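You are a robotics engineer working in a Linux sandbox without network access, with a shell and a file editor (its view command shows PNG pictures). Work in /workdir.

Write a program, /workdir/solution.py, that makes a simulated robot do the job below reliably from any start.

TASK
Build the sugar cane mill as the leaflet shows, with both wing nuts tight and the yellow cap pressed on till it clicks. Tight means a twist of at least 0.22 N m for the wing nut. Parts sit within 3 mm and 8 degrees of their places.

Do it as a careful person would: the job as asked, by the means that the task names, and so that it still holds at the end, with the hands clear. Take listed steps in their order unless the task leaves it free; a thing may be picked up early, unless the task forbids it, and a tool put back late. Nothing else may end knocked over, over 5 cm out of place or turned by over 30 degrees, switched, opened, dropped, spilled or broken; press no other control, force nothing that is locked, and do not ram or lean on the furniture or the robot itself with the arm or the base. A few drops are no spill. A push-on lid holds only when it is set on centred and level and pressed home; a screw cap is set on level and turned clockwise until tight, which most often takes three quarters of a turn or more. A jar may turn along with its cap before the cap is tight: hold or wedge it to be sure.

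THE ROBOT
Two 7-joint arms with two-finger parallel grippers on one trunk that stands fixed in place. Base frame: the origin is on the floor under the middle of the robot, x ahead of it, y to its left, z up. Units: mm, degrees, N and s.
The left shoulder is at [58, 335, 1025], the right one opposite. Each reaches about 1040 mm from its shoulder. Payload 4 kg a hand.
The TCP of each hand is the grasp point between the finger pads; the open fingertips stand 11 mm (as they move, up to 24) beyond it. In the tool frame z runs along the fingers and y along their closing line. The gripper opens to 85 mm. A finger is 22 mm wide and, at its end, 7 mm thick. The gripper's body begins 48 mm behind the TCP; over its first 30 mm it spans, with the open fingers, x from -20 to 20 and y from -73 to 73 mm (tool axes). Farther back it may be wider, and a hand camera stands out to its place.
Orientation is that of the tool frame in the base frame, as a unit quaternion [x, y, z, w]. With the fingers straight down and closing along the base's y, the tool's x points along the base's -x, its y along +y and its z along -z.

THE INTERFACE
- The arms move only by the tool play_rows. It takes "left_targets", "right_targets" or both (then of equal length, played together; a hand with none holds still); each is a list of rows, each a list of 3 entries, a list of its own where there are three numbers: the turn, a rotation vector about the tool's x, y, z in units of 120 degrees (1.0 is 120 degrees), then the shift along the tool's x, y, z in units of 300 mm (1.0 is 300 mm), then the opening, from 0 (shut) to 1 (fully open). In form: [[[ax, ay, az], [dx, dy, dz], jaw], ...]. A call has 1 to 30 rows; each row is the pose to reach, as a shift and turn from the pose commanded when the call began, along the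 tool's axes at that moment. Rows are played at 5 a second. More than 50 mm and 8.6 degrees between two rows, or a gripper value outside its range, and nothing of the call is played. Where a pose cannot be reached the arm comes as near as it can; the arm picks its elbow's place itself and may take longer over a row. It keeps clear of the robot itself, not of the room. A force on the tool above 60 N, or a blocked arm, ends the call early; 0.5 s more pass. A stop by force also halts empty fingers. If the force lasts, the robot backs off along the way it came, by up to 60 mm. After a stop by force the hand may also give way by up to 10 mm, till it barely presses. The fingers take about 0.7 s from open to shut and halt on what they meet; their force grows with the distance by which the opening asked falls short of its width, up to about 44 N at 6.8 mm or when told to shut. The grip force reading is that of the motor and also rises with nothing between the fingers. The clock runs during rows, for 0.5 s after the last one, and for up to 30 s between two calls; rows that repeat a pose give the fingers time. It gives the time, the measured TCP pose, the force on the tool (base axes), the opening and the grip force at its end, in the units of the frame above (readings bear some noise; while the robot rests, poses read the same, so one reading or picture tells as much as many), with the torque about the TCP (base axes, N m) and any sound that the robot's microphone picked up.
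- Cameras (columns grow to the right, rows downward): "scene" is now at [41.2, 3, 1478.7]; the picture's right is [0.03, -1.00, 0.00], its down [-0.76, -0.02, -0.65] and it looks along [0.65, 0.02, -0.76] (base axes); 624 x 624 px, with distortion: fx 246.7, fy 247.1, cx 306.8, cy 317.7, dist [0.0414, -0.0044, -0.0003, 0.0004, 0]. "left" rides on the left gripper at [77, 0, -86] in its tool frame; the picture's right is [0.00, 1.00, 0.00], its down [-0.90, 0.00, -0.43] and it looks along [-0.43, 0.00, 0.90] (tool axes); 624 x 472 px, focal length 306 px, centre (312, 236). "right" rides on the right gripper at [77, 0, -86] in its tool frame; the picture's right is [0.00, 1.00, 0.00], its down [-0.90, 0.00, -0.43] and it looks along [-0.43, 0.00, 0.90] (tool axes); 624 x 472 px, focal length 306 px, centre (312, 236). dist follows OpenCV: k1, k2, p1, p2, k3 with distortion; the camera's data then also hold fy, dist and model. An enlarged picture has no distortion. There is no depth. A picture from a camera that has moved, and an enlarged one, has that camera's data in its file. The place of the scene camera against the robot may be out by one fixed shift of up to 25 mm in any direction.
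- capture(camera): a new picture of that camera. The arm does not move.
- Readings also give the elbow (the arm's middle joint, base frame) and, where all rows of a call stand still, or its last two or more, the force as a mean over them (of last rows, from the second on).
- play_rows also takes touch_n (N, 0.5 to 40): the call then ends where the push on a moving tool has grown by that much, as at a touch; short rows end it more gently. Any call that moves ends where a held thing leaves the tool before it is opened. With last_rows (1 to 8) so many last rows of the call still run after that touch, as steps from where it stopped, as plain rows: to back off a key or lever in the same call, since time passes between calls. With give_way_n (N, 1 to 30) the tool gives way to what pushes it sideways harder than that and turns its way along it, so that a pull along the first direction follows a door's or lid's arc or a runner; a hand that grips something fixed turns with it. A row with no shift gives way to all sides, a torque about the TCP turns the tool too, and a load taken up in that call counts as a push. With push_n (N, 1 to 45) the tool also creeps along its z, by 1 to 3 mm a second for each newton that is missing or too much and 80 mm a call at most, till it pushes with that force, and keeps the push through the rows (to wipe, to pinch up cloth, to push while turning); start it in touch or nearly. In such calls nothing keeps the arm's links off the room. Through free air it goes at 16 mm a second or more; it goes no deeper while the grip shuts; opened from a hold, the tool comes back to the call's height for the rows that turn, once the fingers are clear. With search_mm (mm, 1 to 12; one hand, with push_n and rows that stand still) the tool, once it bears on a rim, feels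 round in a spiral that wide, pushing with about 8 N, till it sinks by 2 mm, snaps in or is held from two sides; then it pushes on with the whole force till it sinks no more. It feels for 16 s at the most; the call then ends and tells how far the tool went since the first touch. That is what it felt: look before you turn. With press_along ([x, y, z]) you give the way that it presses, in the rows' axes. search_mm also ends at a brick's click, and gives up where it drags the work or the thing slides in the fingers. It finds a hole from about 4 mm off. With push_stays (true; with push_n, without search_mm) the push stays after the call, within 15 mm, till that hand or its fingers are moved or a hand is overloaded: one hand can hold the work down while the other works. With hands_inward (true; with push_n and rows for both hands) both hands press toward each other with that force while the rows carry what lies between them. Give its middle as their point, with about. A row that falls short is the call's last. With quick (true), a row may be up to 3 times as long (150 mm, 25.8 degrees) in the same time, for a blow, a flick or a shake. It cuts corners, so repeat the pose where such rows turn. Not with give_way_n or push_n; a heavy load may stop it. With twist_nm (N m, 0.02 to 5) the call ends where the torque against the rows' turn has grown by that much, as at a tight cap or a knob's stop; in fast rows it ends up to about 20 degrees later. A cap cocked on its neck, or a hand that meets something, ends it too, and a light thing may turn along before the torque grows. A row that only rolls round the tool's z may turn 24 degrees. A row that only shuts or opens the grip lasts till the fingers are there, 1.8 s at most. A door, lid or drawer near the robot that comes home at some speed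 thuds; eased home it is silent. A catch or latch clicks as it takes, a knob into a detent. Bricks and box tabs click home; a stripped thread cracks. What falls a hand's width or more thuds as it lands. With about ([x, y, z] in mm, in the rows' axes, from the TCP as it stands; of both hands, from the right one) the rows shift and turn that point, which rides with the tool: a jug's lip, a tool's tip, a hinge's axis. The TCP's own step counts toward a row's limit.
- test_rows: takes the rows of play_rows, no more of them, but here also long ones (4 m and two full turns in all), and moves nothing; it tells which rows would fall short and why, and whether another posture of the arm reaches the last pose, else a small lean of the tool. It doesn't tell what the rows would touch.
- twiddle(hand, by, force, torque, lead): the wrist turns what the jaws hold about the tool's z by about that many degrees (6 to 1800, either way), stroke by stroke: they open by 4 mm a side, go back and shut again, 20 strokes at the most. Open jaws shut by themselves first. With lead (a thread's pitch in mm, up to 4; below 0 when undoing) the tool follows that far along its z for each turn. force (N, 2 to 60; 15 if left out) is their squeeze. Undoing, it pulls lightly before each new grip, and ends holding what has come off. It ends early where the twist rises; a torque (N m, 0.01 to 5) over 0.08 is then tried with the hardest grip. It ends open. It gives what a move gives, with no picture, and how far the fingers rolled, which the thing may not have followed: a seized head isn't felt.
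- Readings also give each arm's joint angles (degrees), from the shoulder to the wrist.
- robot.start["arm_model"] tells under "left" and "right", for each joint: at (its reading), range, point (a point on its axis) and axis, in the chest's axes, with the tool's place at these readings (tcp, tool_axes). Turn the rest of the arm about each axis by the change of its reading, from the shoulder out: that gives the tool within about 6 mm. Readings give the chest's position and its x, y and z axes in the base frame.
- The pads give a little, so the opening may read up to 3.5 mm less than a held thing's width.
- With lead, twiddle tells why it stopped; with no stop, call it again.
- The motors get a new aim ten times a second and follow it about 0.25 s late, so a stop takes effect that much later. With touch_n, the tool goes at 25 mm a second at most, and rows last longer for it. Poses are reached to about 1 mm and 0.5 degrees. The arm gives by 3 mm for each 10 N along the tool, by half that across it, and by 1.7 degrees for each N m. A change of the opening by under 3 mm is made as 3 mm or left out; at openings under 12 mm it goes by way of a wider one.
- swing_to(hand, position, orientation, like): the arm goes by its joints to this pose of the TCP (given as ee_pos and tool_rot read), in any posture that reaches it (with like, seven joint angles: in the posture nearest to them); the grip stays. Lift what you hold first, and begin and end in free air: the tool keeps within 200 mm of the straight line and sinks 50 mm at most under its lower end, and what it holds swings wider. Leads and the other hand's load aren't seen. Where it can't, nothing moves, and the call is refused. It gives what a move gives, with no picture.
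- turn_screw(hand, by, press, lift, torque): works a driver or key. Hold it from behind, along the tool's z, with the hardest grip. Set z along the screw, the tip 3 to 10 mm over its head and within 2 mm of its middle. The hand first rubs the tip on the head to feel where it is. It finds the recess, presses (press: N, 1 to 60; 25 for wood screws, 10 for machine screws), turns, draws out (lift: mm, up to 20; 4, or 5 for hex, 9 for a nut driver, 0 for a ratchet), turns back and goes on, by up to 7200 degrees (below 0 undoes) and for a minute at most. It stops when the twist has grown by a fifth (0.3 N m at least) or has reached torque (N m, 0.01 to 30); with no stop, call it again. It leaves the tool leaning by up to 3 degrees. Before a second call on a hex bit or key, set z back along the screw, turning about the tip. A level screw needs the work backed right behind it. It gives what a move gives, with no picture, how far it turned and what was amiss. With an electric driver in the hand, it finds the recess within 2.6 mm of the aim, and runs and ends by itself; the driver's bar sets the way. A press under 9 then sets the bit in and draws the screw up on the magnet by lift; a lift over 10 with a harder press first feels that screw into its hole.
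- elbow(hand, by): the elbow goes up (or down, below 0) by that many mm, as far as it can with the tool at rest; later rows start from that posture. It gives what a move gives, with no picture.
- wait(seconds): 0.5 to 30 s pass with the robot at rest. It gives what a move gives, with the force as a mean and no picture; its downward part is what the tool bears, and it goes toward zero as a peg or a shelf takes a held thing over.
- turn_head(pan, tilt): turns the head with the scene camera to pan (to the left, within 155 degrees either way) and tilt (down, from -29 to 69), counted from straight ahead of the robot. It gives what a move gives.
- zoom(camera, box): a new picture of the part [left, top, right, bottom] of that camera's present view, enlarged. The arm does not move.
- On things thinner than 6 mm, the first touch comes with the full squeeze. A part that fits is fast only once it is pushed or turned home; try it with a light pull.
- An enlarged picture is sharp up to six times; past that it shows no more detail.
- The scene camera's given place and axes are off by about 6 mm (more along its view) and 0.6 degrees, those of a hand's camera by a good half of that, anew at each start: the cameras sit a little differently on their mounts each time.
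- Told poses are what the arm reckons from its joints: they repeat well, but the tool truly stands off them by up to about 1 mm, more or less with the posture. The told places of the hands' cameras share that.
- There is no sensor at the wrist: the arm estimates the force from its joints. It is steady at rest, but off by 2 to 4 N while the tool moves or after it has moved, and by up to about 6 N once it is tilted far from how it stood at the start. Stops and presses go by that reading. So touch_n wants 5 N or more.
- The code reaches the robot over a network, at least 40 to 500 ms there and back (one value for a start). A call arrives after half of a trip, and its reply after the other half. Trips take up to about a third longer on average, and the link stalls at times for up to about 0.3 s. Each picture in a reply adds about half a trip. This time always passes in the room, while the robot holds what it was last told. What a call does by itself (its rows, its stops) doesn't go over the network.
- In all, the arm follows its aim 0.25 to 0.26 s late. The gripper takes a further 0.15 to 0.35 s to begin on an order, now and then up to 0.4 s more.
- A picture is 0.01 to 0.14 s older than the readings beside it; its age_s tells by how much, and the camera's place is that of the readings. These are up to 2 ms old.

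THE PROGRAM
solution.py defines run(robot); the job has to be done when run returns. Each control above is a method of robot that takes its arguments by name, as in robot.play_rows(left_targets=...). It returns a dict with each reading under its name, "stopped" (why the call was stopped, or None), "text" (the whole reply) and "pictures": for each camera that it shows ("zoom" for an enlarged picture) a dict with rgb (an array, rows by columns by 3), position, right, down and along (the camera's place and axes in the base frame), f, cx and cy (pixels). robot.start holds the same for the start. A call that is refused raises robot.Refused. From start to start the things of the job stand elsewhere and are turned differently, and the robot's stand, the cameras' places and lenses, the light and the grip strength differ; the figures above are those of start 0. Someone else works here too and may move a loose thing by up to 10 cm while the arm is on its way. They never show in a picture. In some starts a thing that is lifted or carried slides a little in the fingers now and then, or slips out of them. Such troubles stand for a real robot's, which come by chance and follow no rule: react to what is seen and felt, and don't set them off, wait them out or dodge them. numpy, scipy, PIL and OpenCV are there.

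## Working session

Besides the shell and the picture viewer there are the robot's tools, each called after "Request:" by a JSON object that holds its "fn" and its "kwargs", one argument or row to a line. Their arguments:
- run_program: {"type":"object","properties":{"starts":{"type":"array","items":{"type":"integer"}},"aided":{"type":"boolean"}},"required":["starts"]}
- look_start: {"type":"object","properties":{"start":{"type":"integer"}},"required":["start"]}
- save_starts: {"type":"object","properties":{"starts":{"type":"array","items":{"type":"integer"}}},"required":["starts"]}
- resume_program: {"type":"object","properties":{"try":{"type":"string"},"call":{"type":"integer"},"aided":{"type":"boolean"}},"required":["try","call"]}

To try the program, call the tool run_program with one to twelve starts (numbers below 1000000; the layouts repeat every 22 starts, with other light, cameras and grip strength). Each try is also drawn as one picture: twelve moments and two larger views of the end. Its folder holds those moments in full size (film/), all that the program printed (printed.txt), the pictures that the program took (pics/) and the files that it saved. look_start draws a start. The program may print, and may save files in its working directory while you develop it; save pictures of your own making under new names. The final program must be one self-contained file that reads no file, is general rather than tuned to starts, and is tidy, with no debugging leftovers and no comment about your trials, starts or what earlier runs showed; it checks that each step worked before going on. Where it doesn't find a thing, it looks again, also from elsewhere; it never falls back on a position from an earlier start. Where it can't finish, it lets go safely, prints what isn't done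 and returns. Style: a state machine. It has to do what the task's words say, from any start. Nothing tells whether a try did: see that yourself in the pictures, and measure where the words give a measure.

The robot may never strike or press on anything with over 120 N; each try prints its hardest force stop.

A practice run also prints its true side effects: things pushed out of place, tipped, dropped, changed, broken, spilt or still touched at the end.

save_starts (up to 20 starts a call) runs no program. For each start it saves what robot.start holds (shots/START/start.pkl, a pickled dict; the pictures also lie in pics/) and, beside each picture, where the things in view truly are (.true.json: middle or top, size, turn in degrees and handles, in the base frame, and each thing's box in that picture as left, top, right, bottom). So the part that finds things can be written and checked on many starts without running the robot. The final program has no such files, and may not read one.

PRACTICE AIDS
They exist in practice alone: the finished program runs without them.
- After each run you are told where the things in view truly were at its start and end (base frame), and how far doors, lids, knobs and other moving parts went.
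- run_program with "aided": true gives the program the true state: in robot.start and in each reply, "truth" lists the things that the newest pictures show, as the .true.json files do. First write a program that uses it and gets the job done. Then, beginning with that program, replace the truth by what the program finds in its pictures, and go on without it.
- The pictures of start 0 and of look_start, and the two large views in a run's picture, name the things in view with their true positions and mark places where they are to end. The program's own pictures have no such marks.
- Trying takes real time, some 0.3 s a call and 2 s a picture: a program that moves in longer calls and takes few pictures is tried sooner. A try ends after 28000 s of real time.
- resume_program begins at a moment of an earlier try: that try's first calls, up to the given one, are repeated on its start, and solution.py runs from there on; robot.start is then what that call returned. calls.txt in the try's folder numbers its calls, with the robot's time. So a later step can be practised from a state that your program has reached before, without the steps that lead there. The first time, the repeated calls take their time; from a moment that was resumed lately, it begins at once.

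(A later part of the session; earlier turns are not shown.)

```bash
cd /workdir && wc -l src/*.py && cat build.py && cat src/a_geom.py src/b_models.py
```

```text
   244 src/a_geom.py
   260 src/b_models.py
   222 src/c_vision.py
   105 src/d_colour.py
   265 src/e_motion.py
   136 src/f_bench.py
   217 src/g_plan.py
   426 src/h_job.py
    50 src/lib0.py
    77 src/lib1.py
    51 src/x_collect.py
    72 src/z_dev.py
  2125 total
import sys,glob,pickle,zlib,base64,json
parts=sorted(glob.glob('src/[a-h]_*.py'))
s=''.join(open(p).read() for p in parts)
if 'final' not in sys.argv:
    d=open('src/z_dev.py').read()
    if len(sys.argv)>2:
        st=pickle.load(open(glob.glob(f'runs/{sys.argv[1]}*')[0]+'/states.pkl','rb'));n=int(sys.argv[2]);x=dict(st[n],n=n)
        x['pics']={c:dict(json.load(open(f'shots/0/pics/000_{c}.json')),rgb=(624 if c=='scene' else 472,624,3)) for c in('left','right','scene')}
        d=d.replace('RESUME=None','RESUME='+repr(base64.b64encode(zlib.compress(pickle.dumps(x))).decode()))
    s+=d
compile(s,'solution.py','exec');open('solution.py','w').write(s);print(len(s.splitlines()),'lines')
"""Builds the table-top sugar cane mill of the leaflet with two arms.

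Every part has a small CAD model.  Parts are found by colour, measured by fitting the
models' edges to pictures, and put in place under force control.  Units: mm, degrees, N.
"""
import functools
import itertools
import math

import cv2
import numpy as np
from scipy.ndimage import gaussian_filter1d
from scipy.optimize import least_squares
from scipy.spatial import ConvexHull
from scipy.spatial.transform import Rotation

# ------------------------------------------------------------------ poses

UP = np.array([0.0, 0.0, 1.0])


def unit(v):
    return v / np.linalg.norm(v, axis=-1, keepdims=True)


def wrap(angle, period=360.0):
    return (angle + period / 2) % period - period / 2


def pose(position=(0, 0, 0), rotation=None):
    T = np.eye(4)
    T[:3, 3] = position
    if rotation is not None:
        T[:3, :3] = rotation
    return T


def shift(x=0.0, y=0.0, z=0.0):
    return pose((x, y, z))


def turn(axis, angle):
    i, j = {"x": (1, 2), "y": (2, 0), "z": (0, 1)}[axis]
    T = np.eye(4)
    T[i, i] = T[j, j] = np.cos(np.radians(angle))
    T[j, i] = np.sin(np.radians(angle))
    T[i, j] = -T[j, i]
    return T


def inv(T):
    return pose(-T[:3, :3].T @ T[:3, 3], T[:3, :3].T)


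def apply(T, points):
    return np.asarray(points, float) @ T[:3, :3].T + T[:3, 3]


def from_twist(twist):
    """The pose of [shift in mm, rotation vector in degrees]."""
    return pose(twist[:3], Rotation.from_rotvec(twist[3:], degrees=True).as_matrix())


def to_twist(T):
    return np.r_[T[:3, 3], Rotation.from_matrix(T[:3, :3]).as_rotvec(degrees=True)]


def yaw_of(T):
    return np.degrees(np.arctan2(T[1, 0] - T[0, 1], T[0, 0] + T[1, 1]))


def lean_of(T):
    return np.degrees(np.arccos(np.clip(T[2, 2], -1, 1)))


def bearing(v):
    return np.degrees(np.arctan2(v[1], v[0]))


def apart(A, B):
    """The distance and the angle between two poses."""
    twist = to_twist(inv(A) @ B)
    return np.linalg.norm(twist[:3]), np.linalg.norm(twist[3:])


def between(A, B, share):
    return A @ from_twist(share * to_twist(inv(A) @ B))


def hand_pose(position, heading=0.0, tilt=0.0, roll=0.0):
    """Fingers down, the camera on the side of `heading`, the fingers leaning that way by `tilt`."""
    return pose(position) @ turn("z", heading) @ turn("y", -tilt) @ turn("x", 180 + roll)


# ------------------------------------------------------------------ shapes

def circle(radius, count=40):
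    a = np.linspace(0, 2 * np.pi, count, endpoint=False)
    return radius * np.c_[np.cos(a), np.sin(a)]


def rectangle(x0, x1, y0, y1):
    return np.array([[x0, y0], [x1, y0], [x1, y1], [x0, y1]], float)


def square(half):
    return rectangle(-half, half, -half, half)


def rounded(half_x, half_y, radius):
    a = np.radians(np.linspace(0, 90, 5))
    arc = np.c_[half_x - radius + radius * np.cos(a), half_y - radius + radius * np.sin(a)]
    half = np.r_[arc, arc[::-1] * [-1, 1]]
    return np.r_[half, -half]


def inset(polygon, by):
    """An anticlockwise polygon with its sides moved inward."""
    along = unit(np.roll(polygon, -1, 0) - polygon)
    after = np.c_[-along[:, 1], along[:, 0]]
    before = np.roll(after, 1, 0)
    return polygon + by * (before + after) / (1 + np.sum(before * after, 1))[:, None]


def at_height(polygon, z):
    return np.c_[polygon, np.full(len(polygon), float(z))]


def corners(x0, x1, y0, y1, z0, z1):
    return np.array(list(itertools.product((x0, x1), (y0, y1), (z0, z1))), float)


class Solid:
    """A convex body."""

    def __init__(self, points, colour=None):
        hull = ConvexHull(points)
        self.colour, self.volume = colour, hull.volume
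        self.points, self.triangles = hull.points[hull.vertices], hull.points[hull.simplices]
        self.planes = np.unique(hull.equations.round(5), axis=0)
        shares = np.abs(np.linalg.det(self.triangles - self.points[0]))
        self.centre = np.average((self.triangles.sum(1) + self.points[0]) / 4, 0, shares)

    def skin(self, pitch):
        """Points all over the surface, about `pitch` apart."""
        found = [self.points]
        for triangle in self.triangles:
            count = int(np.linalg.norm(triangle - np.roll(triangle, 1, 0), axis=1).max() / pitch) + 1
            i, j = np.nonzero(np.add.outer(np.arange(count + 1), np.arange(count + 1)) <= count)
            found.append(np.c_[i, j, count - i - j] @ triangle / count)
        found = np.vstack(found)
        return found[np.unique(np.rint(found / pitch), axis=0, return_index=True)[1]]

    def chord(self, eye, points, grow=0.0):
        """The length of each line of sight that runs inside the body."""
        a = self.planes[:, :3] @ eye + self.planes[:, 3] - grow
        slope = (points - eye) @ self.planes[:, :3].T
        t = -a / np.where(np.abs(slope) < 1e-9, 1e-9, slope)
        enters = np.where(slope <= -1e-9, t, 0).max(1)
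        leaves = np.minimum(np.where(slope > -1e-9, t, 1).min(1), 1)
        return np.maximum(leaves - np.maximum(enters, 0), 0) * np.linalg.norm(points - eye, axis=1)


class Shape:
    """Convex bodies, the points of their sharp edges, and round surfaces, whose outline moves with the eye."""

    def __init__(self, pitch, colour=None):
        self.pitch, self.colour = pitch, colour
        self.solids, self.rounds = [], []
        self.points, self.tangents, self.sunk = np.zeros((0, 3)), np.zeros((0, 3)), np.zeros(0)

    def _add(self, points, tangents, sunk):
        self.points = np.r_[self.points, points]
        self.tangents = np.r_[self.tangents, tangents]
        self.sunk = np.r_[self.sunk, np.full(len(points), float(sunk))]

    def line(self, a, b, sunk=0.0):
        a, b = np.asarray(a, float), np.asarray(b, float)
        count = int(round(np.linalg.norm(b - a) / self.pitch))
        if count:
            share = (np.arange(count)[:, None] + 0.5) / count
            self._add(a + share * (b - a), np.tile(unit(b - a), (count, 1)), sunk)

    def loop(self, points, sunk=0.0):
        for a, b in zip(points, np.roll(points, -1, 0)):
            self.line(a, b, sunk)

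    def ring(self, radius, z, place=np.eye(4), sunk=0.0):
        """A circular edge; `sunk` is its depth inside a body that has no hole of its own."""
        way = circle(1.0, max(24, int(2 * np.pi * radius / self.pitch)))
        self._add(apply(place, at_height(radius * way, z)),
                  at_height(way[:, ::-1] * [-1, 1], 0) @ place[:3, :3].T, sunk)

    def lathe(self, profile, x=0.0, y=0.0, rings=None):
        """A convex turned body from (radius, z) pairs; `rings` picks the sharp ones."""
        self.block(np.vstack([at_height(circle(r) + [x, y], z) for r, z in profile]))
        for k in range(len(profile)) if rings is None else rings:
            self.ring(*profile[k], shift(x, y))
        for (r0, z0), (r1, z1) in zip(profile, profile[1:]):
            count = int((z1 - z0) / self.pitch) if z1 - z0 > 2 else 0
            for share in (np.arange(count) + 0.5) / max(count, 1):
                self.rounds.append((x, y, z0 + share * (z1 - z0), r0 + share * (r1 - r0), (r1 - r0) / (z1 - z0)))

    def prism(self, polygon, z0, z1, below=0.0, above=0.0, place=np.eye(4), pieces=None):
        """An upright polygon with chamfered rims; `pieces` are its convex parts if it is not convex."""
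        def layers(outline):
            steps = [(below, z0)] + [(0, z0 + below)] * (below > 0) + [(0, z1 - above)] * (above > 0) + [(above, z1)]
            return [apply(place, at_height(inset(outline, by), z)) for by, z in steps]

        for layer in layers(polygon):
            self.loop(layer)
        for corner in polygon:
            self.line(*apply(place, [[*corner, z0 + below], [*corner, z1 - above]]))
        for piece in [polygon] if pieces is None else pieces:
            self.block(np.vstack(layers(piece)))

    def block(self, points):
        """A body that hides and collides, but whose edges are not looked for."""
        self.solids.append(Solid(points, self.colour))

    def hull_points(self):
        return np.vstack([solid.points for solid in self.solids])

    def skin(self, pitch):
        return np.vstack([solid.skin(pitch) for solid in self.solids])

    def edges_from(self, eye):
        """The edge points and their tangents that an eye (in the shape's frame) sees."""
        points, tangents, sunk = [self.points], [self.tangents], [self.sunk]
        if self.rounds:
            x, y, z, r, slope = np.array(self.rounds).T
            towards = np.arctan2(eye[1] - y, eye[0] - x)
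            cosine = (r + slope * (eye[2] - z)) / np.maximum(np.hypot(eye[0] - x, eye[1] - y), 1e-6)
            seen = np.abs(cosine) < 0.97
            for side in (-1, 1):
                a = towards + side * np.arccos(np.clip(cosine, -1, 1))
                points.append(np.c_[x + r * np.cos(a), y + r * np.sin(a), z][seen])
                tangents.append(unit(np.c_[slope * np.cos(a), slope * np.sin(a), np.ones_like(a)])[seen])
                sunk.append(np.zeros(seen.sum()))
        points, tangents, sunk = np.vstack(points), np.vstack(tangents), np.concatenate(sunk)
        free = np.ones(len(points), bool)
        for solid in self.solids:
            free[free] = solid.chord(eye, points[free], -0.05) < 0.25 + 1.7 * sunk[free]
        return points[free], tangents[free]


# ------------------------------------------------------------------ the gripper

FULL_OPENING = 85.0
CAMERA_MOUNT = pose((77.3, 0.0, -86.6), np.array([[0, 1, 0], [-0.9026, 0, -0.4305], [-0.4305, 0, 0.9026]]).T)


def fingertip(opening):
    """How far the fingertips stand beyond the TCP; they swing on a parallelogram."""
    return np.sqrt(57.5 ** 2 - (opening / 2 - 5.7) ** 2) - 33.0


def pad_shape(opening):
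    """The finger pads, whose edges show the hand's camera where it sits."""
    shape, tip = Shape(0.7), fingertip(opening)
    a = np.radians([0, 30, 60, 90])
    corner = np.c_[6.5 + 4.5 * np.cos(a), tip - 4.5 + 4.5 * np.sin(a)]
    outline = np.r_[[[11, tip - 37.6]], corner, corner[::-1] * [-1, 1], [[-11, tip - 37.6]]]
    for side in (-1, 1):
        face, seam, back = (np.insert(outline, 1, side * (opening / 2 + y), axis=1) for y in (0.1, 1.7, 6.8))
        shape.loop(face)
        for a, b in ((back[0], back[1]), (seam[0], seam[1]), (seam[0], seam[-1]), (face[0], back[0]), (face[3], back[3])):
            shape.line(a, b)
        shape.block(np.r_[face, back])
        shape.block(corners(-7.5, 7.5, side * (opening / 2 + 1.6), side * (opening / 2 + 25), tip - 70, tip - 36.6))
        shape.block(corners(-19.5, 19.5, side * (opening / 2 - 3), side * (opening / 2 + 25), tip - 70, tip - 50))
    return shape


@functools.lru_cache(maxsize=None)
def finger_shape(opening):
    shape, half, tip = Shape(1.0), opening / 2, fingertip(opening)
    for side in (-1, 1):
        for boxes in ([(x, half, half + 6.7, tip - 38, tip - back) for x, back in ((6.5, 0), (9.7, 1.3), (11, 4.5))],
                      [(7.5, half + 5, half + 13.5, tip - 40, tip - 6.5)],
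                      [(13.5, half + 1, half + 32, tip - 58, tip - 46), (9, half + 6, half + 14, tip - 34, tip - 33)],
                      [(19.5, half + 0.5, half + 15, tip - 52, tip - 37), (19.5, 6, 20, -85, -75)],
                      [(13.5, half + 18, half + 32, tip - 58, tip - 44), (13.5, 50, 68, -88, -74)]):
            shape.block(np.vstack([corners(-x, x, side * y0, side * y1, z0, z1) for x, y0, y1, z0, z1 in boxes]))
    return shape


def wrist_shape():
    """The palm, the cameras and the last links of the arm."""
    shape = Shape(1.0)
    shape.block(np.r_[corners(-20, 20, -24, 24, -52, -48), at_height(circle(40, 12), -90), at_height(circle(44, 12), -150)])
    shape.block(corners(-58, -28, -22, 22, -128, -72))
    shape.block(np.r_[corners(62, 102, -17, 17, -118, -72), corners(35, 36, -6, 6, -125, -105)])
    shape.block(corners(0, 92, -50, 50, -195, -142))
    shape.block(np.r_[at_height(circle(46, 12), -150), at_height(circle(58, 12), -360)])
    return shape


WRIST = wrist_shape()
PALM = Shape(1.0)
PALM.solids = WRIST.solids[:1]
WRIST_SKIN = np.vstack([solid.skin(pitch) for solid, pitch in zip(WRIST.solids, (10, 12, 10, 18, 25))])


@functools.lru_cache(maxsize=None)
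def hand_skin(opening):
    fingers = finger_shape(opening).solids
    return np.vstack([WRIST_SKIN] + [solid.skin(pitch) for solid, pitch in zip(fingers, (4, 6, 9, 9, 10) * 2)])


# ------------------------------------------------------------------ the kit
# The mill's frame: the origin is the middle hole of the deck, x points to the back, y to the left.

DECK, USUAL_DECK = 40.5, 760.0
SHAFTS = (0.0, 54.0, -54.0)
POSTS = (116.0, -116.0)
SLOT = (-41.0, 27.0)
BEAM_SEAT, BEAM_TOP, STUD_TOP = 81.0, 97.0, 106.0
HOLDER_HOLES, HOLDER_SLOT = (-97.3, -22.6, 52.0), shift(110, 0, 4) @ turn("z", 90)


def base_shape():
    shape = Shape(1.0, "green")
    shape.block(corners(-60.2, 60.2, -143, 143, -DECK, 0))
    shape.block(corners(-58, 58, -168, 168, -DECK, -DECK + 9))
    shape.block(corners(-84, -60, -85, -55, -3, 0))
    for y in SHAFTS:
        shape.ring(11.5, 0, shift(0, y))
        shape.ring(10.3, -1.2, shift(0, y), sunk=1.2)
    for y in POSTS:
        shape.pitch, shape.colour = 2.5, "green"
        shape.lathe([(10, 0), (10, BEAM_SEAT - 0.5), (9.5, BEAM_SEAT)], 0, y, rings=[0, 2])
        shape.pitch, shape.colour = 1.0, None
        shape.lathe([(4, BEAM_SEAT), (4, STUD_TOP - 1), (3, STUD_TOP)], 0, y)
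    shape.pitch, shape.colour = 2.5, "green"
    shape.prism(rectangle(-9.7, 9.7, -38.15, 38.15) + SLOT, 0, 10)
    shape.loop(at_height(rectangle(-6.1, 6.1, -34.15, 34.15) + SLOT, 10))
    shape.loop(at_height(rectangle(-4.5, 4.5, -32.6, 32.6) + SLOT, 8.5), sunk=1.5)
    shape.pitch = 9.0
    for rim in ((57.2, 60.2, -140, 140), (-57.2, 57.2, 140, 143), (-57.2, 57.2, -143, -140), (-60.2, -57.2, -55, 140),
                (-60.2, -57.2, -140, -85), (-84, -57.2, -58, -55), (-84, -57.2, -85, -82)):
        shape.prism(rectangle(*rim), 0, 5.3)
    return shape


def bush_shape():
    shape = Shape(0.7, "brass")
    shape.lathe([(9.3, 0), (10, 0.7), (10, 10)], rings=[0, 1])
    shape.lathe([(14.3, 10), (15, 10.7), (15, 18.3), (14.3, 19)])
    shape.ring(8.85, 19)
    shape.ring(7.35, 17.5, sunk=1.5)
    shape.ring(7.35, 0)
    return shape


def roller_shape(square_top, pin=0.0):
    shape = Shape(1.0)
    shape.lathe([(5.2, 0), (7, 1.8), (7, 15.6)], rings=[0, 1])
    shape.pitch = 2.0
    shape.lathe([(24.6, 15.6), (25, 16), (25, 21.6)], rings=[1, 2])
    shape.lathe([(25, 80.6), (25, 86.2), (24.6, 86.6)])
    shape.colour = "wood"
    shape.lathe([(25, 21.6), (25, 80.6)], rings=[])
    shape.pitch, shape.colour = 0.7, None
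    shape.lathe([(7, 86.6), (7, 101.35), (5.65, 102.7)])
    shape.prism(square(4.65), 102.7, square_top, above=1.35)
    if pin:
        shape.lathe([(3.3, square_top), (3.3, square_top + pin - 1), (2.3, square_top + pin)])
    return shape


def guide_shape():
    shape = Shape(1.5)
    outline = np.array([[-31, 0], [31, 0], [32, 1.4], [32, 62.1], [26, 70], [-26, 70], [-32, 62.1], [-32, 1.4]])
    shape.prism(outline, -4, 4, 0.7, 0.7, place=turn("x", 90))
    for side in (-1, 1):
        shape.ring(17.4, side * 4, shift(z=42) @ turn("x", 90))
        shape.ring(15.9, side * 2.5, shift(z=42) @ turn("x", 90), sunk=1.5)
    return shape


def beam_shape():
    shape = Shape(3.0, "green")
    shape.prism(rounded(136, 21, 11), 0, 16, 1.2, 1.2)
    shape.pitch = 1.0
    for x in SHAFTS + POSTS:
        for z in (0, 16):
            shape.ring(7.6 if x in SHAFTS else 4.7, z, shift(x))
    return shape


def nut_shape():
    shape = Shape(0.6, "brass")
    shape.lathe([(8.35, 0), (9, 0.65), (9, 11.35), (8.35, 12)])
    shape.ring(4.35, 12)
    shape.ring(4.35, 0)
    wing = np.array([[6, 2.9], [15, 5], [20, 12], [19.5, 18], [16, 20], [6, 12.2]])
    for angle in (0, 180):
        shape.prism(wing, -2.05, 2.05, 0.65, 0.65, place=turn("z", angle) @ turn("x", 90))
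    return shape


def gear_shape():
    shape = Shape(0.9, "red")
    tooth = np.array([[21.95, -4.1], [26.8, -3.1], [30.4, -1.6], [30.4, 1.6], [26.8, 3.1], [21.95, 4.1]])
    spins = [turn("z", 30 * k)[:2, :2].T for k in range(12)]
    rooted = tooth - np.outer([2, 0, 0, 0, 0, 2], [1, 0])
    core = np.vstack([tooth[[0, -1]] @ spin for spin in spins])
    shape.prism(np.vstack([tooth @ spin for spin in spins]), 0, 10, 0.8, 0.8,
                pieces=[rooted @ spin for spin in spins] + [core])
    shape.lathe([(13, 10), (13, 21.3), (12.3, 22)])
    shape.pitch = 0.3
    shape.loop(at_height(square(5.1), 22))
    shape.loop(at_height(square(6.2), 0))
    return shape


def crank_shape():
    shape = Shape(0.9, "black")
    shape.lathe([(12.3, 0), (13, 0.7), (13, 15.3), (12.3, 16)])
    shape.loop(at_height(square(5.15), 16))
    shape.loop(at_height(square(6.5), 0))
    shape.pitch = 1.8
    shape.prism(np.array([[10.5, -7.5], [94, -7.5], [98, -3.5], [98, 3.5], [94, 7.5], [10.5, 7.5]]), 4, 12, 0.7, 0.7)
    shape.colour = "wood"
    shape.lathe([(7.5, 12), (11, 55), (9.1, 69), (8.1, 70)], 88, 0, rings=[0, 3])
    shape.colour = None
    shape.block(np.vstack([at_height(circle(7, 6) + [88, 0], z) for z in (0, 4)]))
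    return shape


def cap_shape():
    shape = Shape(0.7, "brass")
    shape.lathe([(11.3, 0), (12, 0.7), (12, 10), (12, 14), (9, 17)])
    shape.ring(5.2, 0)
    shape.ring(3.7, 1.5, sunk=1.5)
    return shape


def holder_shape():
    shape = Shape(3.0, "wood")
    shape.prism(rounded(125, 42, 4.6), 0, 22, above=1.0)
    shape.pitch = 1.0
    for x in HOLDER_HOLES:
        shape.ring(7.8, 22, shift(x))
    return shape


def leaflet_shape():
    shape = Shape(6.0)
    leaning = shift(z=3.7) @ turn("z", -90) @ turn("x", 60)
    shape.loop(apply(leaning, at_height(rectangle(-210, 210, 0, 300), 0)))
    for low in range(0, 300, 30):
        shape.block(apply(leaning, corners(-210, 210, low, low + 30, -3, 0)))
    return shape


def resting_poses(shape, period):
    """The ways in which a shape can lie on the level z = 0, the upright one first."""
    hull = Solid(shape.hull_points())
    centre = np.average([solid.centre for solid in shape.solids], 0, [solid.volume for solid in shape.solids])
    found = {0: np.eye(4)}
    for *normal, offset in hull.planes:
        normal = np.array(normal)
        foot = centre - (normal @ centre + offset) * normal
        rim = hull.planes[hull.planes[:, :3] @ normal < 0.9999]
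        slack = -(rim[:, :3] @ foot + rim[:, 3]) / np.linalg.norm(np.cross(rim[:, :3], normal), axis=1).clip(1e-6)
        lean = np.degrees(np.arccos(np.clip(-normal[2], -1, 1)))
        side = bearing(normal) if period and 3 < lean < 177 else 0.0
        if slack.min() > (0.06 if period else 0.04) * np.linalg.norm(centre - foot) and lean > 3:
            key = round(lean / 12), round(side % (period or 360) / 20) % round((period or 360) / 20)
            found.setdefault(key, shift(z=-offset) @ turn("y", lean) @ turn("z", -side))
    return list(found.values())


class Kind:
    """A kind of thing.  It repeats every `period` degrees about its z (0: round), its outline every `outline`."""

    def __init__(self, name, count, shape, colour, period, outline=None, may_fall=True):
        self.name, self.count, self.shape, self.colour, self.period = name, count, shape, colour, period
        self.outline = period if outline is None else outline
        self.rests = resting_poses(shape, self.outline) if may_fall else [np.eye(4)]
        self.hull = Solid(shape.hull_points())
        low, high = self.hull.points.min(0), self.hull.points.max(0)
        self.middle, self.radius, self.height = (low + high) / 2, np.linalg.norm(high - low) / 2, high[2]
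        self.patch = 0.1 * sum(solid.volume for solid in shape.solids if solid.colour == colour) ** (2 / 3) + 60

    def skin(self):
        return self.shape.skin(6.0)


BASE = Kind("base", 1, base_shape(), "green", 360, may_fall=False)
BUSH = Kind("bush", 3, bush_shape(), "brass", 0)
LONG_ROLLER = Kind("long roller", 1, roller_shape(142.2, 10), "wood", 90, 0)
SHORT_ROLLER = Kind("short roller", 2, roller_shape(124), "wood", 90, 0)
GUIDE = Kind("cane guide", 1, guide_shape(), None, 180)
BEAM = Kind("top beam", 1, beam_shape(), "green", 180)
NUT = Kind("wing nut", 2, nut_shape(), "brass", 180)
GEAR = Kind("gear", 3, gear_shape(), "red", 90, 30)
CRANK = Kind("crank", 1, crank_shape(), "black", 360)
CAP = Kind("cap", 1, cap_shape(), "brass", 0)
HOLDER = Kind("holder", 1, holder_shape(), "wood", 360, 180, may_fall=False)
LEAFLET = Kind("leaflet", 1, leaflet_shape(), None, 360, may_fall=False)
```

```bash
cd /workdir && cat src/h_job.py
```

```text
# ------------------------------------------------------------------ finding things

class Scout:
    """Moves the arms through free air, and looks for the mill and its parts."""

    def __init__(self, robot):
        self.readings = dict(robot.start)
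        self.arms = [Arm(robot, side, self.readings) for side in ("left", "right")]
        self.head = Head(self.arms, self.readings)
        self.bench, self.homes = None, {}

    def make_room(self, arm):
        for other in self.arms:
            if other is not arm and not other.parked:
                self.park(other)

    def park(self, arm):
        self.travel(arm, self.homes[arm])
        arm.parked = True

    def travel(self, arm, goal, opening=None):
        """Takes an empty hand up, across and down."""
        skin = hand_skin(round(max(arm.opening, opening or 0)))
        for roaming in (105, 30, 0):
            if stops := route(arm, self.bench.relief(roaming=roaming), skin, arm.pose, goal):
                arm.run(eased(arm.pose, stops[0], 36))
                arm.run(paced(stops, 40) + eased(stops[-1], goal, 36), opening)
                return arm.raise_elbow()
        raise Trouble(f"the {arm.side} arm has no free way")

    def view_of(self, target, distance, slant=0, side=0):
        """A hand's picture of a spot, taken from `slant` degrees off the vertical and `side` degrees round."""
        relief, choices = self.bench.relief(roaming=30), []
        for arm, heading, tilt in itertools.product(self.arms, range(-90, 91, 30), range(-10, 61, 10)):
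            tool = hand_pose((0, 0, 0), yaw_of(self.bench.mill) + heading, tilt)
            camera = tool @ CAMERA_MOUNT
            sight = camera[:3, :3] @ unit(np.array([0, -0.27, 1]))
            tool = pose(target - distance * sight - camera[:3, 3]) @ tool
            cost = ((np.degrees(np.arccos(-sight[2])) - slant) / 15) ** 2 + ((heading - side) / 40) ** 2
            cost += arm.strain(tool) + 0.5 * arm.parked
            if np.isfinite(cost) and relief.rise(tool, hand_skin(85)) < -15:
                choices.append((cost, arm, tool))
        if not choices:
            return None
        _, arm, tool = min(choices, key=lambda choice: choice[0])
        self.make_room(arm)
        self.travel(arm, tool, FULL_OPENING)
        return arm.look()

    def spot_base(self):
        """The rough pose of the green base in the scene camera's picture."""
        for pan, tilt in ((None, None), (0, 50), (40, 45), (-40, 45), (80, 45), (-80, 45)):
            if pan is not None:
                self.head.face(pan, tilt)
            view = self.head.frame
            ground = view.ground(view.pixels, USUAL_DECK - DECK)
            near = np.abs(np.hypot(ground[..., 0], ground[..., 1]) - 700) < 300
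            maps = {colour: values * near for colour, values in colour_maps(view, near & (ground[..., 0] > 100)).items()}
            guesses = [guess for pixel, _ in blobs(view, maps["green"], USUAL_DECK, 4000)[:4]
                       for guess in match(view, maps, BASE, np.eye(4), pixel, USUAL_DECK, 90)]
            score, place = max(guesses, key=lambda guess: guess[0], default=(0.0, None))
            if score > 0.45:
                facing = abs(wrap(yaw_of(place) - bearing(place[:3, 3]))) < 90
                return place if facing else slide(view, maps, BASE, spun(BASE, place, 180), 30)[1]
        raise Trouble("the mill's base is not in sight")

    def fit_base(self, view, reach, spread):
        maps = self.bench.maps(view, [])
        guesses = [slide(view, maps, BASE, spun(BASE, self.bench.mill, angle), reach) for angle in range(-8, 9, 2)]
        guesses.sort(key=lambda guess: -guess[0])
        return max((locate([view], BASE.shape, place, spread) for _, place in guesses[:3]), key=lambda fit: fit.score)

    def stand_by(self):
        """Swings the arms out of the scene camera's way, and finds how their cameras sit."""
        relief = self.bench.relief(roaming=30)
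        for arm in self.arms:
            wanted = 45 * arm.sign + yaw_of(self.bench.mill)
            tools = [hand_pose(arm.shoulder + apply(turn("z", wanted + off), [330, 0, -20]), wanted + off)
                     for off in sorted(range(-90, 91, 10), key=abs)]
            free = [tool for tool in tools if all(relief.rise(shift(*xy) @ tool, hand_skin(85)) < -30 for xy in circle(45, 8))]
            if not free:
                raise Trouble(f"the {arm.side} arm has no room to stand by")
            self.homes[arm] = free[0]
            arm.swing(free[0])
            arm.calibrate()
            arm.parked = True

    def halves(self):
        return [self.head.look(apply(self.bench.mill, corners(-200, 300, y - 295, y + 295, -DECK, -DECK))) for y in (-295, 295)]

    def survey(self):
        """Finds the base, the leaflet and the parts, and the scene camera's true place."""
        bench = self.bench = Bench(self.spot_base())
        behind = Shape(1.0)
        behind.block(corners(150, 480, -420, 420, 0, 240))
        bench.fixtures = [(behind, bench.mill)]
        self.stand_by()
        self.head.face(bearing(bench.mill[:3, 3]), 50)
        far = self.head.look(apply(bench.mill, corners(-130, 130, -200, 200, -DECK, 100)))
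        rough = self.fit_base(far, 40, [8, 8, 8, 0.6, 0.6, 2])
        if rough.score < 0.5:
            raise Trouble("the scene camera does not show the base clearly")
        bench.mill = pose([*rough.pose[:2, 3], USUAL_DECK]) @ turn("z", yaw_of(rough.pose))
        back = self.head.look(apply(bench.mill, corners(170, 400, -380, 380, -DECK, 230)))
        views = self.halves()
        for side in (0, 40, -40):
            near = self.view_of(bench.mill[:3, 3], 340, side=side)
            if near and (fit := self.fit_base(near, 55, [8, 8, 5, 0.3, 0.3, 2])).score > 0.6:
                break
        else:
            raise Trouble("the hands' cameras do not show the base clearly")
        bench.mill = pose(fit.pose[:3, 3]) @ turn("z", yaw_of(fit.pose))
        seen = locate([far], BASE.shape, pose(rough.pose[:3, 3], bench.mill[:3, :3]), [10, 10, 10, 0.5, 0.5, 0.5]).pose
        self.head.mount = inv(far.told) @ bench.mill @ inv(seen) @ far.told
        for view in views + [back]:
            view.pose = view.told @ self.head.mount
        fits = [locate([back], LEAFLET.shape, bench.mill @ shift(x, y, -DECK), [45, 45, 1, 0.2, 0.2, 20])
                for x in (205, 265) for y in range(-240, 241, 80)]
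        leaflet = max(fits, key=lambda fit: fit.score)
        if leaflet.score > 0.65:
            bench.fixtures = [(LEAFLET.shape, leaflet.pose)]
        for view in views + [near]:
            bench.scan(view)

    def views(self, last_seen):
        """Pictures of the bench, one after the other: from near the last sighting, from the head, then from all over."""
        mill = self.bench.mill
        for distance, slant in ((300, 0), (400, 25)) if last_seen is not None else ():
            yield self.view_of(np.r_[last_seen[:2], self.bench.level], distance, slant)
        if last_seen is not None:
            self.make_room(None)
            yield from self.halves()
        spots = [apply(mill, [x, y, -DECK]) for x, y in ((120, 0), (30, 380), (-130, 0), (30, -380), (220, 300), (220, -300))]
        for slant, side in ((10, 0), (30, 0), (25, 70), (25, -70)):
            for spot in spots:
                yield self.view_of(spot, 400, slant, side)

    def search(self, kinds, last_seen=None):
        """Looks round until none of these kinds is missing any more."""
        views = self.views(last_seen)
        while set(kinds) & set(self.bench.missing()):
            view = next(views, False)
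            if view is False:
                return
            if view:
                self.bench.scan(view)


# ------------------------------------------------------------------ the job

class Misheld(Trouble):
    """The part cannot be mounted as it sits in the fingers."""


class Job:
    """A state machine: each state does one thing, checks it, and names the next state."""

    def __init__(self, robot):
        self.scout = Scout(robot)
        self.open_seats, self.faults = leaflet_seats(), []
        self.bench = self.planner = self.plan = self.inspected = self.last_seen = None
        self.arm = self.thing = self.held = self.aim = None
        self.setbacks, self.rounds, self.finished = 0, 0, False

    def run(self):
        state = self.survey
        while state:
            try:
                state = state()
            except Trouble as trouble:
                state = self.setback(trouble, state)
        for seat in self.open_seats:
            print(f"Not done: step {int(seat.step)}, the {seat.kind.name} is not mounted.")
        for fault in self.faults:
            print(f"Not done: {fault}.")

    def setback(self, trouble, state):
        """Chooses the state that deals with a step that did not work."""
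        self.setbacks += 1
        self.inspected = None
        if state == self.finish:
            return None
        if state == self.survey or self.setbacks > 10:
            self.faults.append(str(trouble))
            return self.finish
        if isinstance(trouble, Dropped) or self.held is not None and self.arm.opening < self.plan.pick.grip.width - 8:
            return self.lose
        return self.choose if self.held is None else self.put_aside

    # Small moves.

    def rise(self, arm, by):
        """Straight up, or as nearly so as the arm reaches."""
        for share in (1.0, 0.7, 0.4):
            if np.isfinite(arm.strain(goal := shift(z=share * by) @ arm.pose)):
                break
        arm.glide(goal)

    def go_to(self, height):
        """Brings the held part to that height above where it is to go, and trims what the move has left."""
        goal = shift(z=height) @ self.aim
        self.arm.glide(goal, step=24)
        for _ in range(2):
            distance, angle = apart(self.arm.pose, goal)
            if distance > 0.6 or angle > 0.25:
                self.arm.run([goal, goal])

    def height(self):
        return (self.arm.pose @ self.held)[2, 3] - (self.aim @ self.held)[2, 3]

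    def lower(self, height, force=9.0):
        self.arm.feel(shift(z=height) @ self.aim, force)
        return self.height()

    def press(self, force, rows=10, **options):
        tool = self.arm.pose
        return self.arm.play([tool] * rows, push_n=force, press_along=(-tool[2, :3]).tolist(), **options)

    def let_go(self, opening):
        self.held = None
        self.arm.jaws(opening)

    # Measuring.

    def measure_held(self):
        """How the part sits in the fingers now."""
        arm, kind = self.arm, self.thing.kind
        points = apply(arm.pose @ self.held, kind.hull.points)
        view = arm.look(np.r_[points + 8, points - 8])
        grip = view.tool @ shift(z=fingertip(arm.opening) - self.plan.pick.grip.depth)
        for spread in ([4, 1, 5, 2, 8, 5], [14, 2, 14, 8, 35, 15]):
            fit = locate([view], kind.shape, view.tool @ self.held, spread, grip)
            if fit.score > 0.62:
                self.held = inv(view.tool) @ fit.pose
                self.thing.pose = arm.pose @ self.held
                return fit
        raise Misheld(f"the {kind.name} is not clearly seen in the fingers")

    def measure_mill(self, view, seat):
        """The mill's pose in a hand's picture."""
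        others = [thing.body for thing in self.bench.things if np.linalg.norm(thing.middle - self.bench.mill[:3, 3]) < 300]
        fit = locate([view], BASE.shape, self.bench.mill, [3, 3, 2, 0.35, 0.35, 0.6], self.bench.mill @ seat.pose, others)
        return fit.pose if fit.score > 0.5 and fit.count > 150 else self.bench.mill

    def take_aim(self):
        """Works out the tool's pose that puts the held part into its seat."""
        arm, seat = self.arm, self.plan.seat
        self.measure_held()
        view = arm.look()
        target = self.measure_mill(view, seat) @ seat.pose
        planned = yaw_of(inv(target) @ self.plan.goal)
        now = yaw_of(inv(target) @ self.plan.put.tool @ self.held)
        relief = self.bench.relief(self.thing)
        spins = [now] if seat.period < 90 else [round(planned / seat.period) * seat.period] + [now] * (not seat.kind.outline)
        for spin in spins:
            aim = target @ turn("z", spin) @ inv(self.held)
            if (np.isfinite(arm.strain(aim) + arm.strain(shift(z=seat.entry + 8) @ aim))
                    and relief.rise(aim, hand_skin(self.plan.put.opening), 1) < 1.0):
                self.aim = arm.pose @ inv(view.tool) @ aim
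                return
        raise Misheld(f"the {seat.kind.name} has shifted too far in the fingers")

    # The states.

    def survey(self):
        self.scout.survey()
        self.bench = self.scout.bench
        self.planner = Planner(self.scout.arms, self.bench)
        self.scout.search(PARTS + (HOLDER,))
        return self.choose

    def choose(self):
        """Plans the next move of the leaflet's present step."""
        if not self.open_seats:
            return self.finish
        seats = [seat for seat in self.open_seats if seat.step == self.open_seats[0].step]
        kinds = {seat.kind for seat in seats}
        self.scout.search(kinds, self.last_seen)
        self.last_seen = None
        self.plan = self.planner.plan([thing for thing in self.bench.loose() if thing.kind in kinds], seats)
        if not self.plan:
            self.faults.append(f"no {seats[0].kind.name} was found where a hand can take it")
            return self.finish
        self.arm, self.thing = self.plan.arm, self.plan.thing
        return self.grasp if self.plan.at_hand and self.thing is self.inspected else self.approach

    def approach(self):
        """Goes above the part and looks whether it is still there, and how it lies."""
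        self.rounds += 1
        if self.rounds > 25:
            raise Trouble(f"the {self.thing.kind.name} could not be got at")
        self.scout.make_room(self.arm)
        self.scout.travel(self.arm, self.plan.hover, min(self.plan.pick.opening + 24, FULL_OPENING))
        view, self.last_seen = self.arm.look(), self.thing.middle
        self.bench.scan(view)
        self.inspected = self.bench.inspect(view, self.thing) if self.thing in self.bench.things else None
        if not self.inspected and self.thing in self.bench.things:
            self.bench.things.remove(self.thing)
        return self.choose

    def grasp(self):
        arm, pick, self.inspected = self.arm, self.plan.pick, None
        arm.glide(self.plan.hover, opening=pick.opening)
        if arm.feel(pick.tool, 8.0, step=5.0) and arm.pose[2, 3] > pick.tool[2, 3] + 2.5:
            self.rise(arm, HOVER)
            raise Trouble(f"the fingers met something above the {self.thing.kind.name}")
        if apart(arm.pose, pick.tool)[0] > 0.9:
            arm.feel(pick.tool, 8.0)
        arm.jaws(0)
        if not -5 < arm.opening - pick.grip.width < 2.5:
            arm.jaws(pick.opening)
            self.rise(arm, HOVER)
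            raise Trouble(f"the fingers did not get hold of the {self.thing.kind.name}")
        self.held = self.plan.held
        out = self.planner.way_out(self.thing)
        if out[:3, 3].any():
            arm.glide(shift(z=1.5) @ out @ arm.pose, step=12)
        return self.carry

    def carry_to(self, tool):
        skin = np.r_[hand_skin(round(self.arm.opening)), apply(self.held, self.thing.kind.skin)]
        stops = route(self.arm, self.bench.relief(self.thing), skin, self.arm.pose, tool)
        if not stops:
            raise Trouble(f"the {self.thing.kind.name} has no free way")
        self.arm.run(eased(self.arm.pose, stops[0], 27) + paced(stops, 32))
        self.arm.raise_elbow()

    def carry(self):
        self.carry_to(shift(z=self.plan.seat.entry if self.plan.seat else 0) @ self.plan.put.tool)
        return self.insert if self.plan.seat else self.set_down

    def put_aside(self):
        """Finds a free place for a part that cannot be mounted as it is held."""
        self.rise(self.arm, 30)
        self.thing.pose = self.arm.pose @ self.held
        goal = self.planner.refuge(self.arm, self.thing, self.held)
        if goal is None:
            raise Trouble(f"there is no place to put the {self.thing.kind.name} down")
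        self.plan.goal = goal
        self.carry_to(goal @ inv(self.held))
        return self.set_down

    def set_down(self):
        arm, opening = self.arm, round(self.arm.opening) + 13
        planned = self.plan.goal @ inv(self.held)
        try:
            self.measure_held()
        except Misheld:
            pass
        self.aim = self.plan.goal @ inv(self.held)
        if not np.isfinite(arm.strain(self.aim)) or self.bench.relief(self.thing).rise(self.aim, hand_skin(opening), 2) > 1:
            self.aim = planned
        self.go_to(max(self.height(), 20))
        self.go_to(20)
        self.lower(-12, 7.0)
        self.thing.pose = self.plan.goal
        self.let_go(opening)
        self.rise(arm, HOVER)
        return self.choose

    def lose(self):
        """The part has slipped out: it is forgotten, so that it will be looked for."""
        self.last_seen = self.arm.pose[:3, 3]
        self.bench.things.remove(self.thing)
        self.let_go(self.plan.pick.opening)
        return self.choose

    def insert(self):
        """Brings the part over its seat and lowers it in; where it meets a rim, it aims again."""
        seat = self.plan.seat
        for attempt in range(4):
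            self.take_aim()
            self.go_to(self.height())
            if self.height() > seat.entry + 12 or attempt:
                self.go_to(seat.entry + 6)
                self.take_aim()
                self.go_to(seat.entry + 5)
            height = self.lower(-4)
            if seat.kind is NUT:
                return self.screw
            if height > 1.2 and seat.kind in (BUSH, CAP):
                self.press(45)
                self.arm.run([shift(z=2) @ self.arm.pose] * 2)
                height = self.lower(-4)
            if height < 1.5:
                return self.release
            self.go_to(seat.entry + 8)
        raise Trouble(f"the {seat.kind.name} does not go into its place")

    def screw(self):
        return self.finish

    def release(self):
        self.thing.pose = self.arm.pose @ self.held
        self.let_go(self.plan.put.opening)
        self.rise(self.arm, HOVER)
        return self.check

    def check(self):
        """Looks whether the part sits in its seat."""
        seat, thing = self.plan.seat, self.thing
        view = self.arm.look()
        mill = self.measure_mill(view, seat)
        spin = turn("z", yaw_of(inv(mill @ seat.pose) @ thing.pose))
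        fit = locate([view], seat.kind.shape, mill @ seat.pose @ spin, [2, 2, 6, 2, 2, 6], None, self.bench.bodies(thing))
        off = inv(mill @ seat.pose) @ fit.pose
        if fit.score < 0.5 or np.linalg.norm(off[:3, 3]) > 2.5 or lean_of(off) > 5:
            thing.pose = self.bench.mill @ seat.pose @ off
            raise Trouble(f"the {seat.kind.name} does not sit in its place")
        thing.seat, thing.pose = seat, self.bench.mill @ seat.pose @ turn("z", yaw_of(off))
        self.open_seats.remove(seat)
        self.setbacks = self.rounds = 0
        return self.choose

    def finish(self):
        """Lets go of whatever is held, and takes the hands away."""
        if self.held is not None:
            self.let_go(round(self.arm.opening) + 13)
        if self.planner:
            self.scout.make_room(None)


def run(robot):
    Job(robot).run()
```

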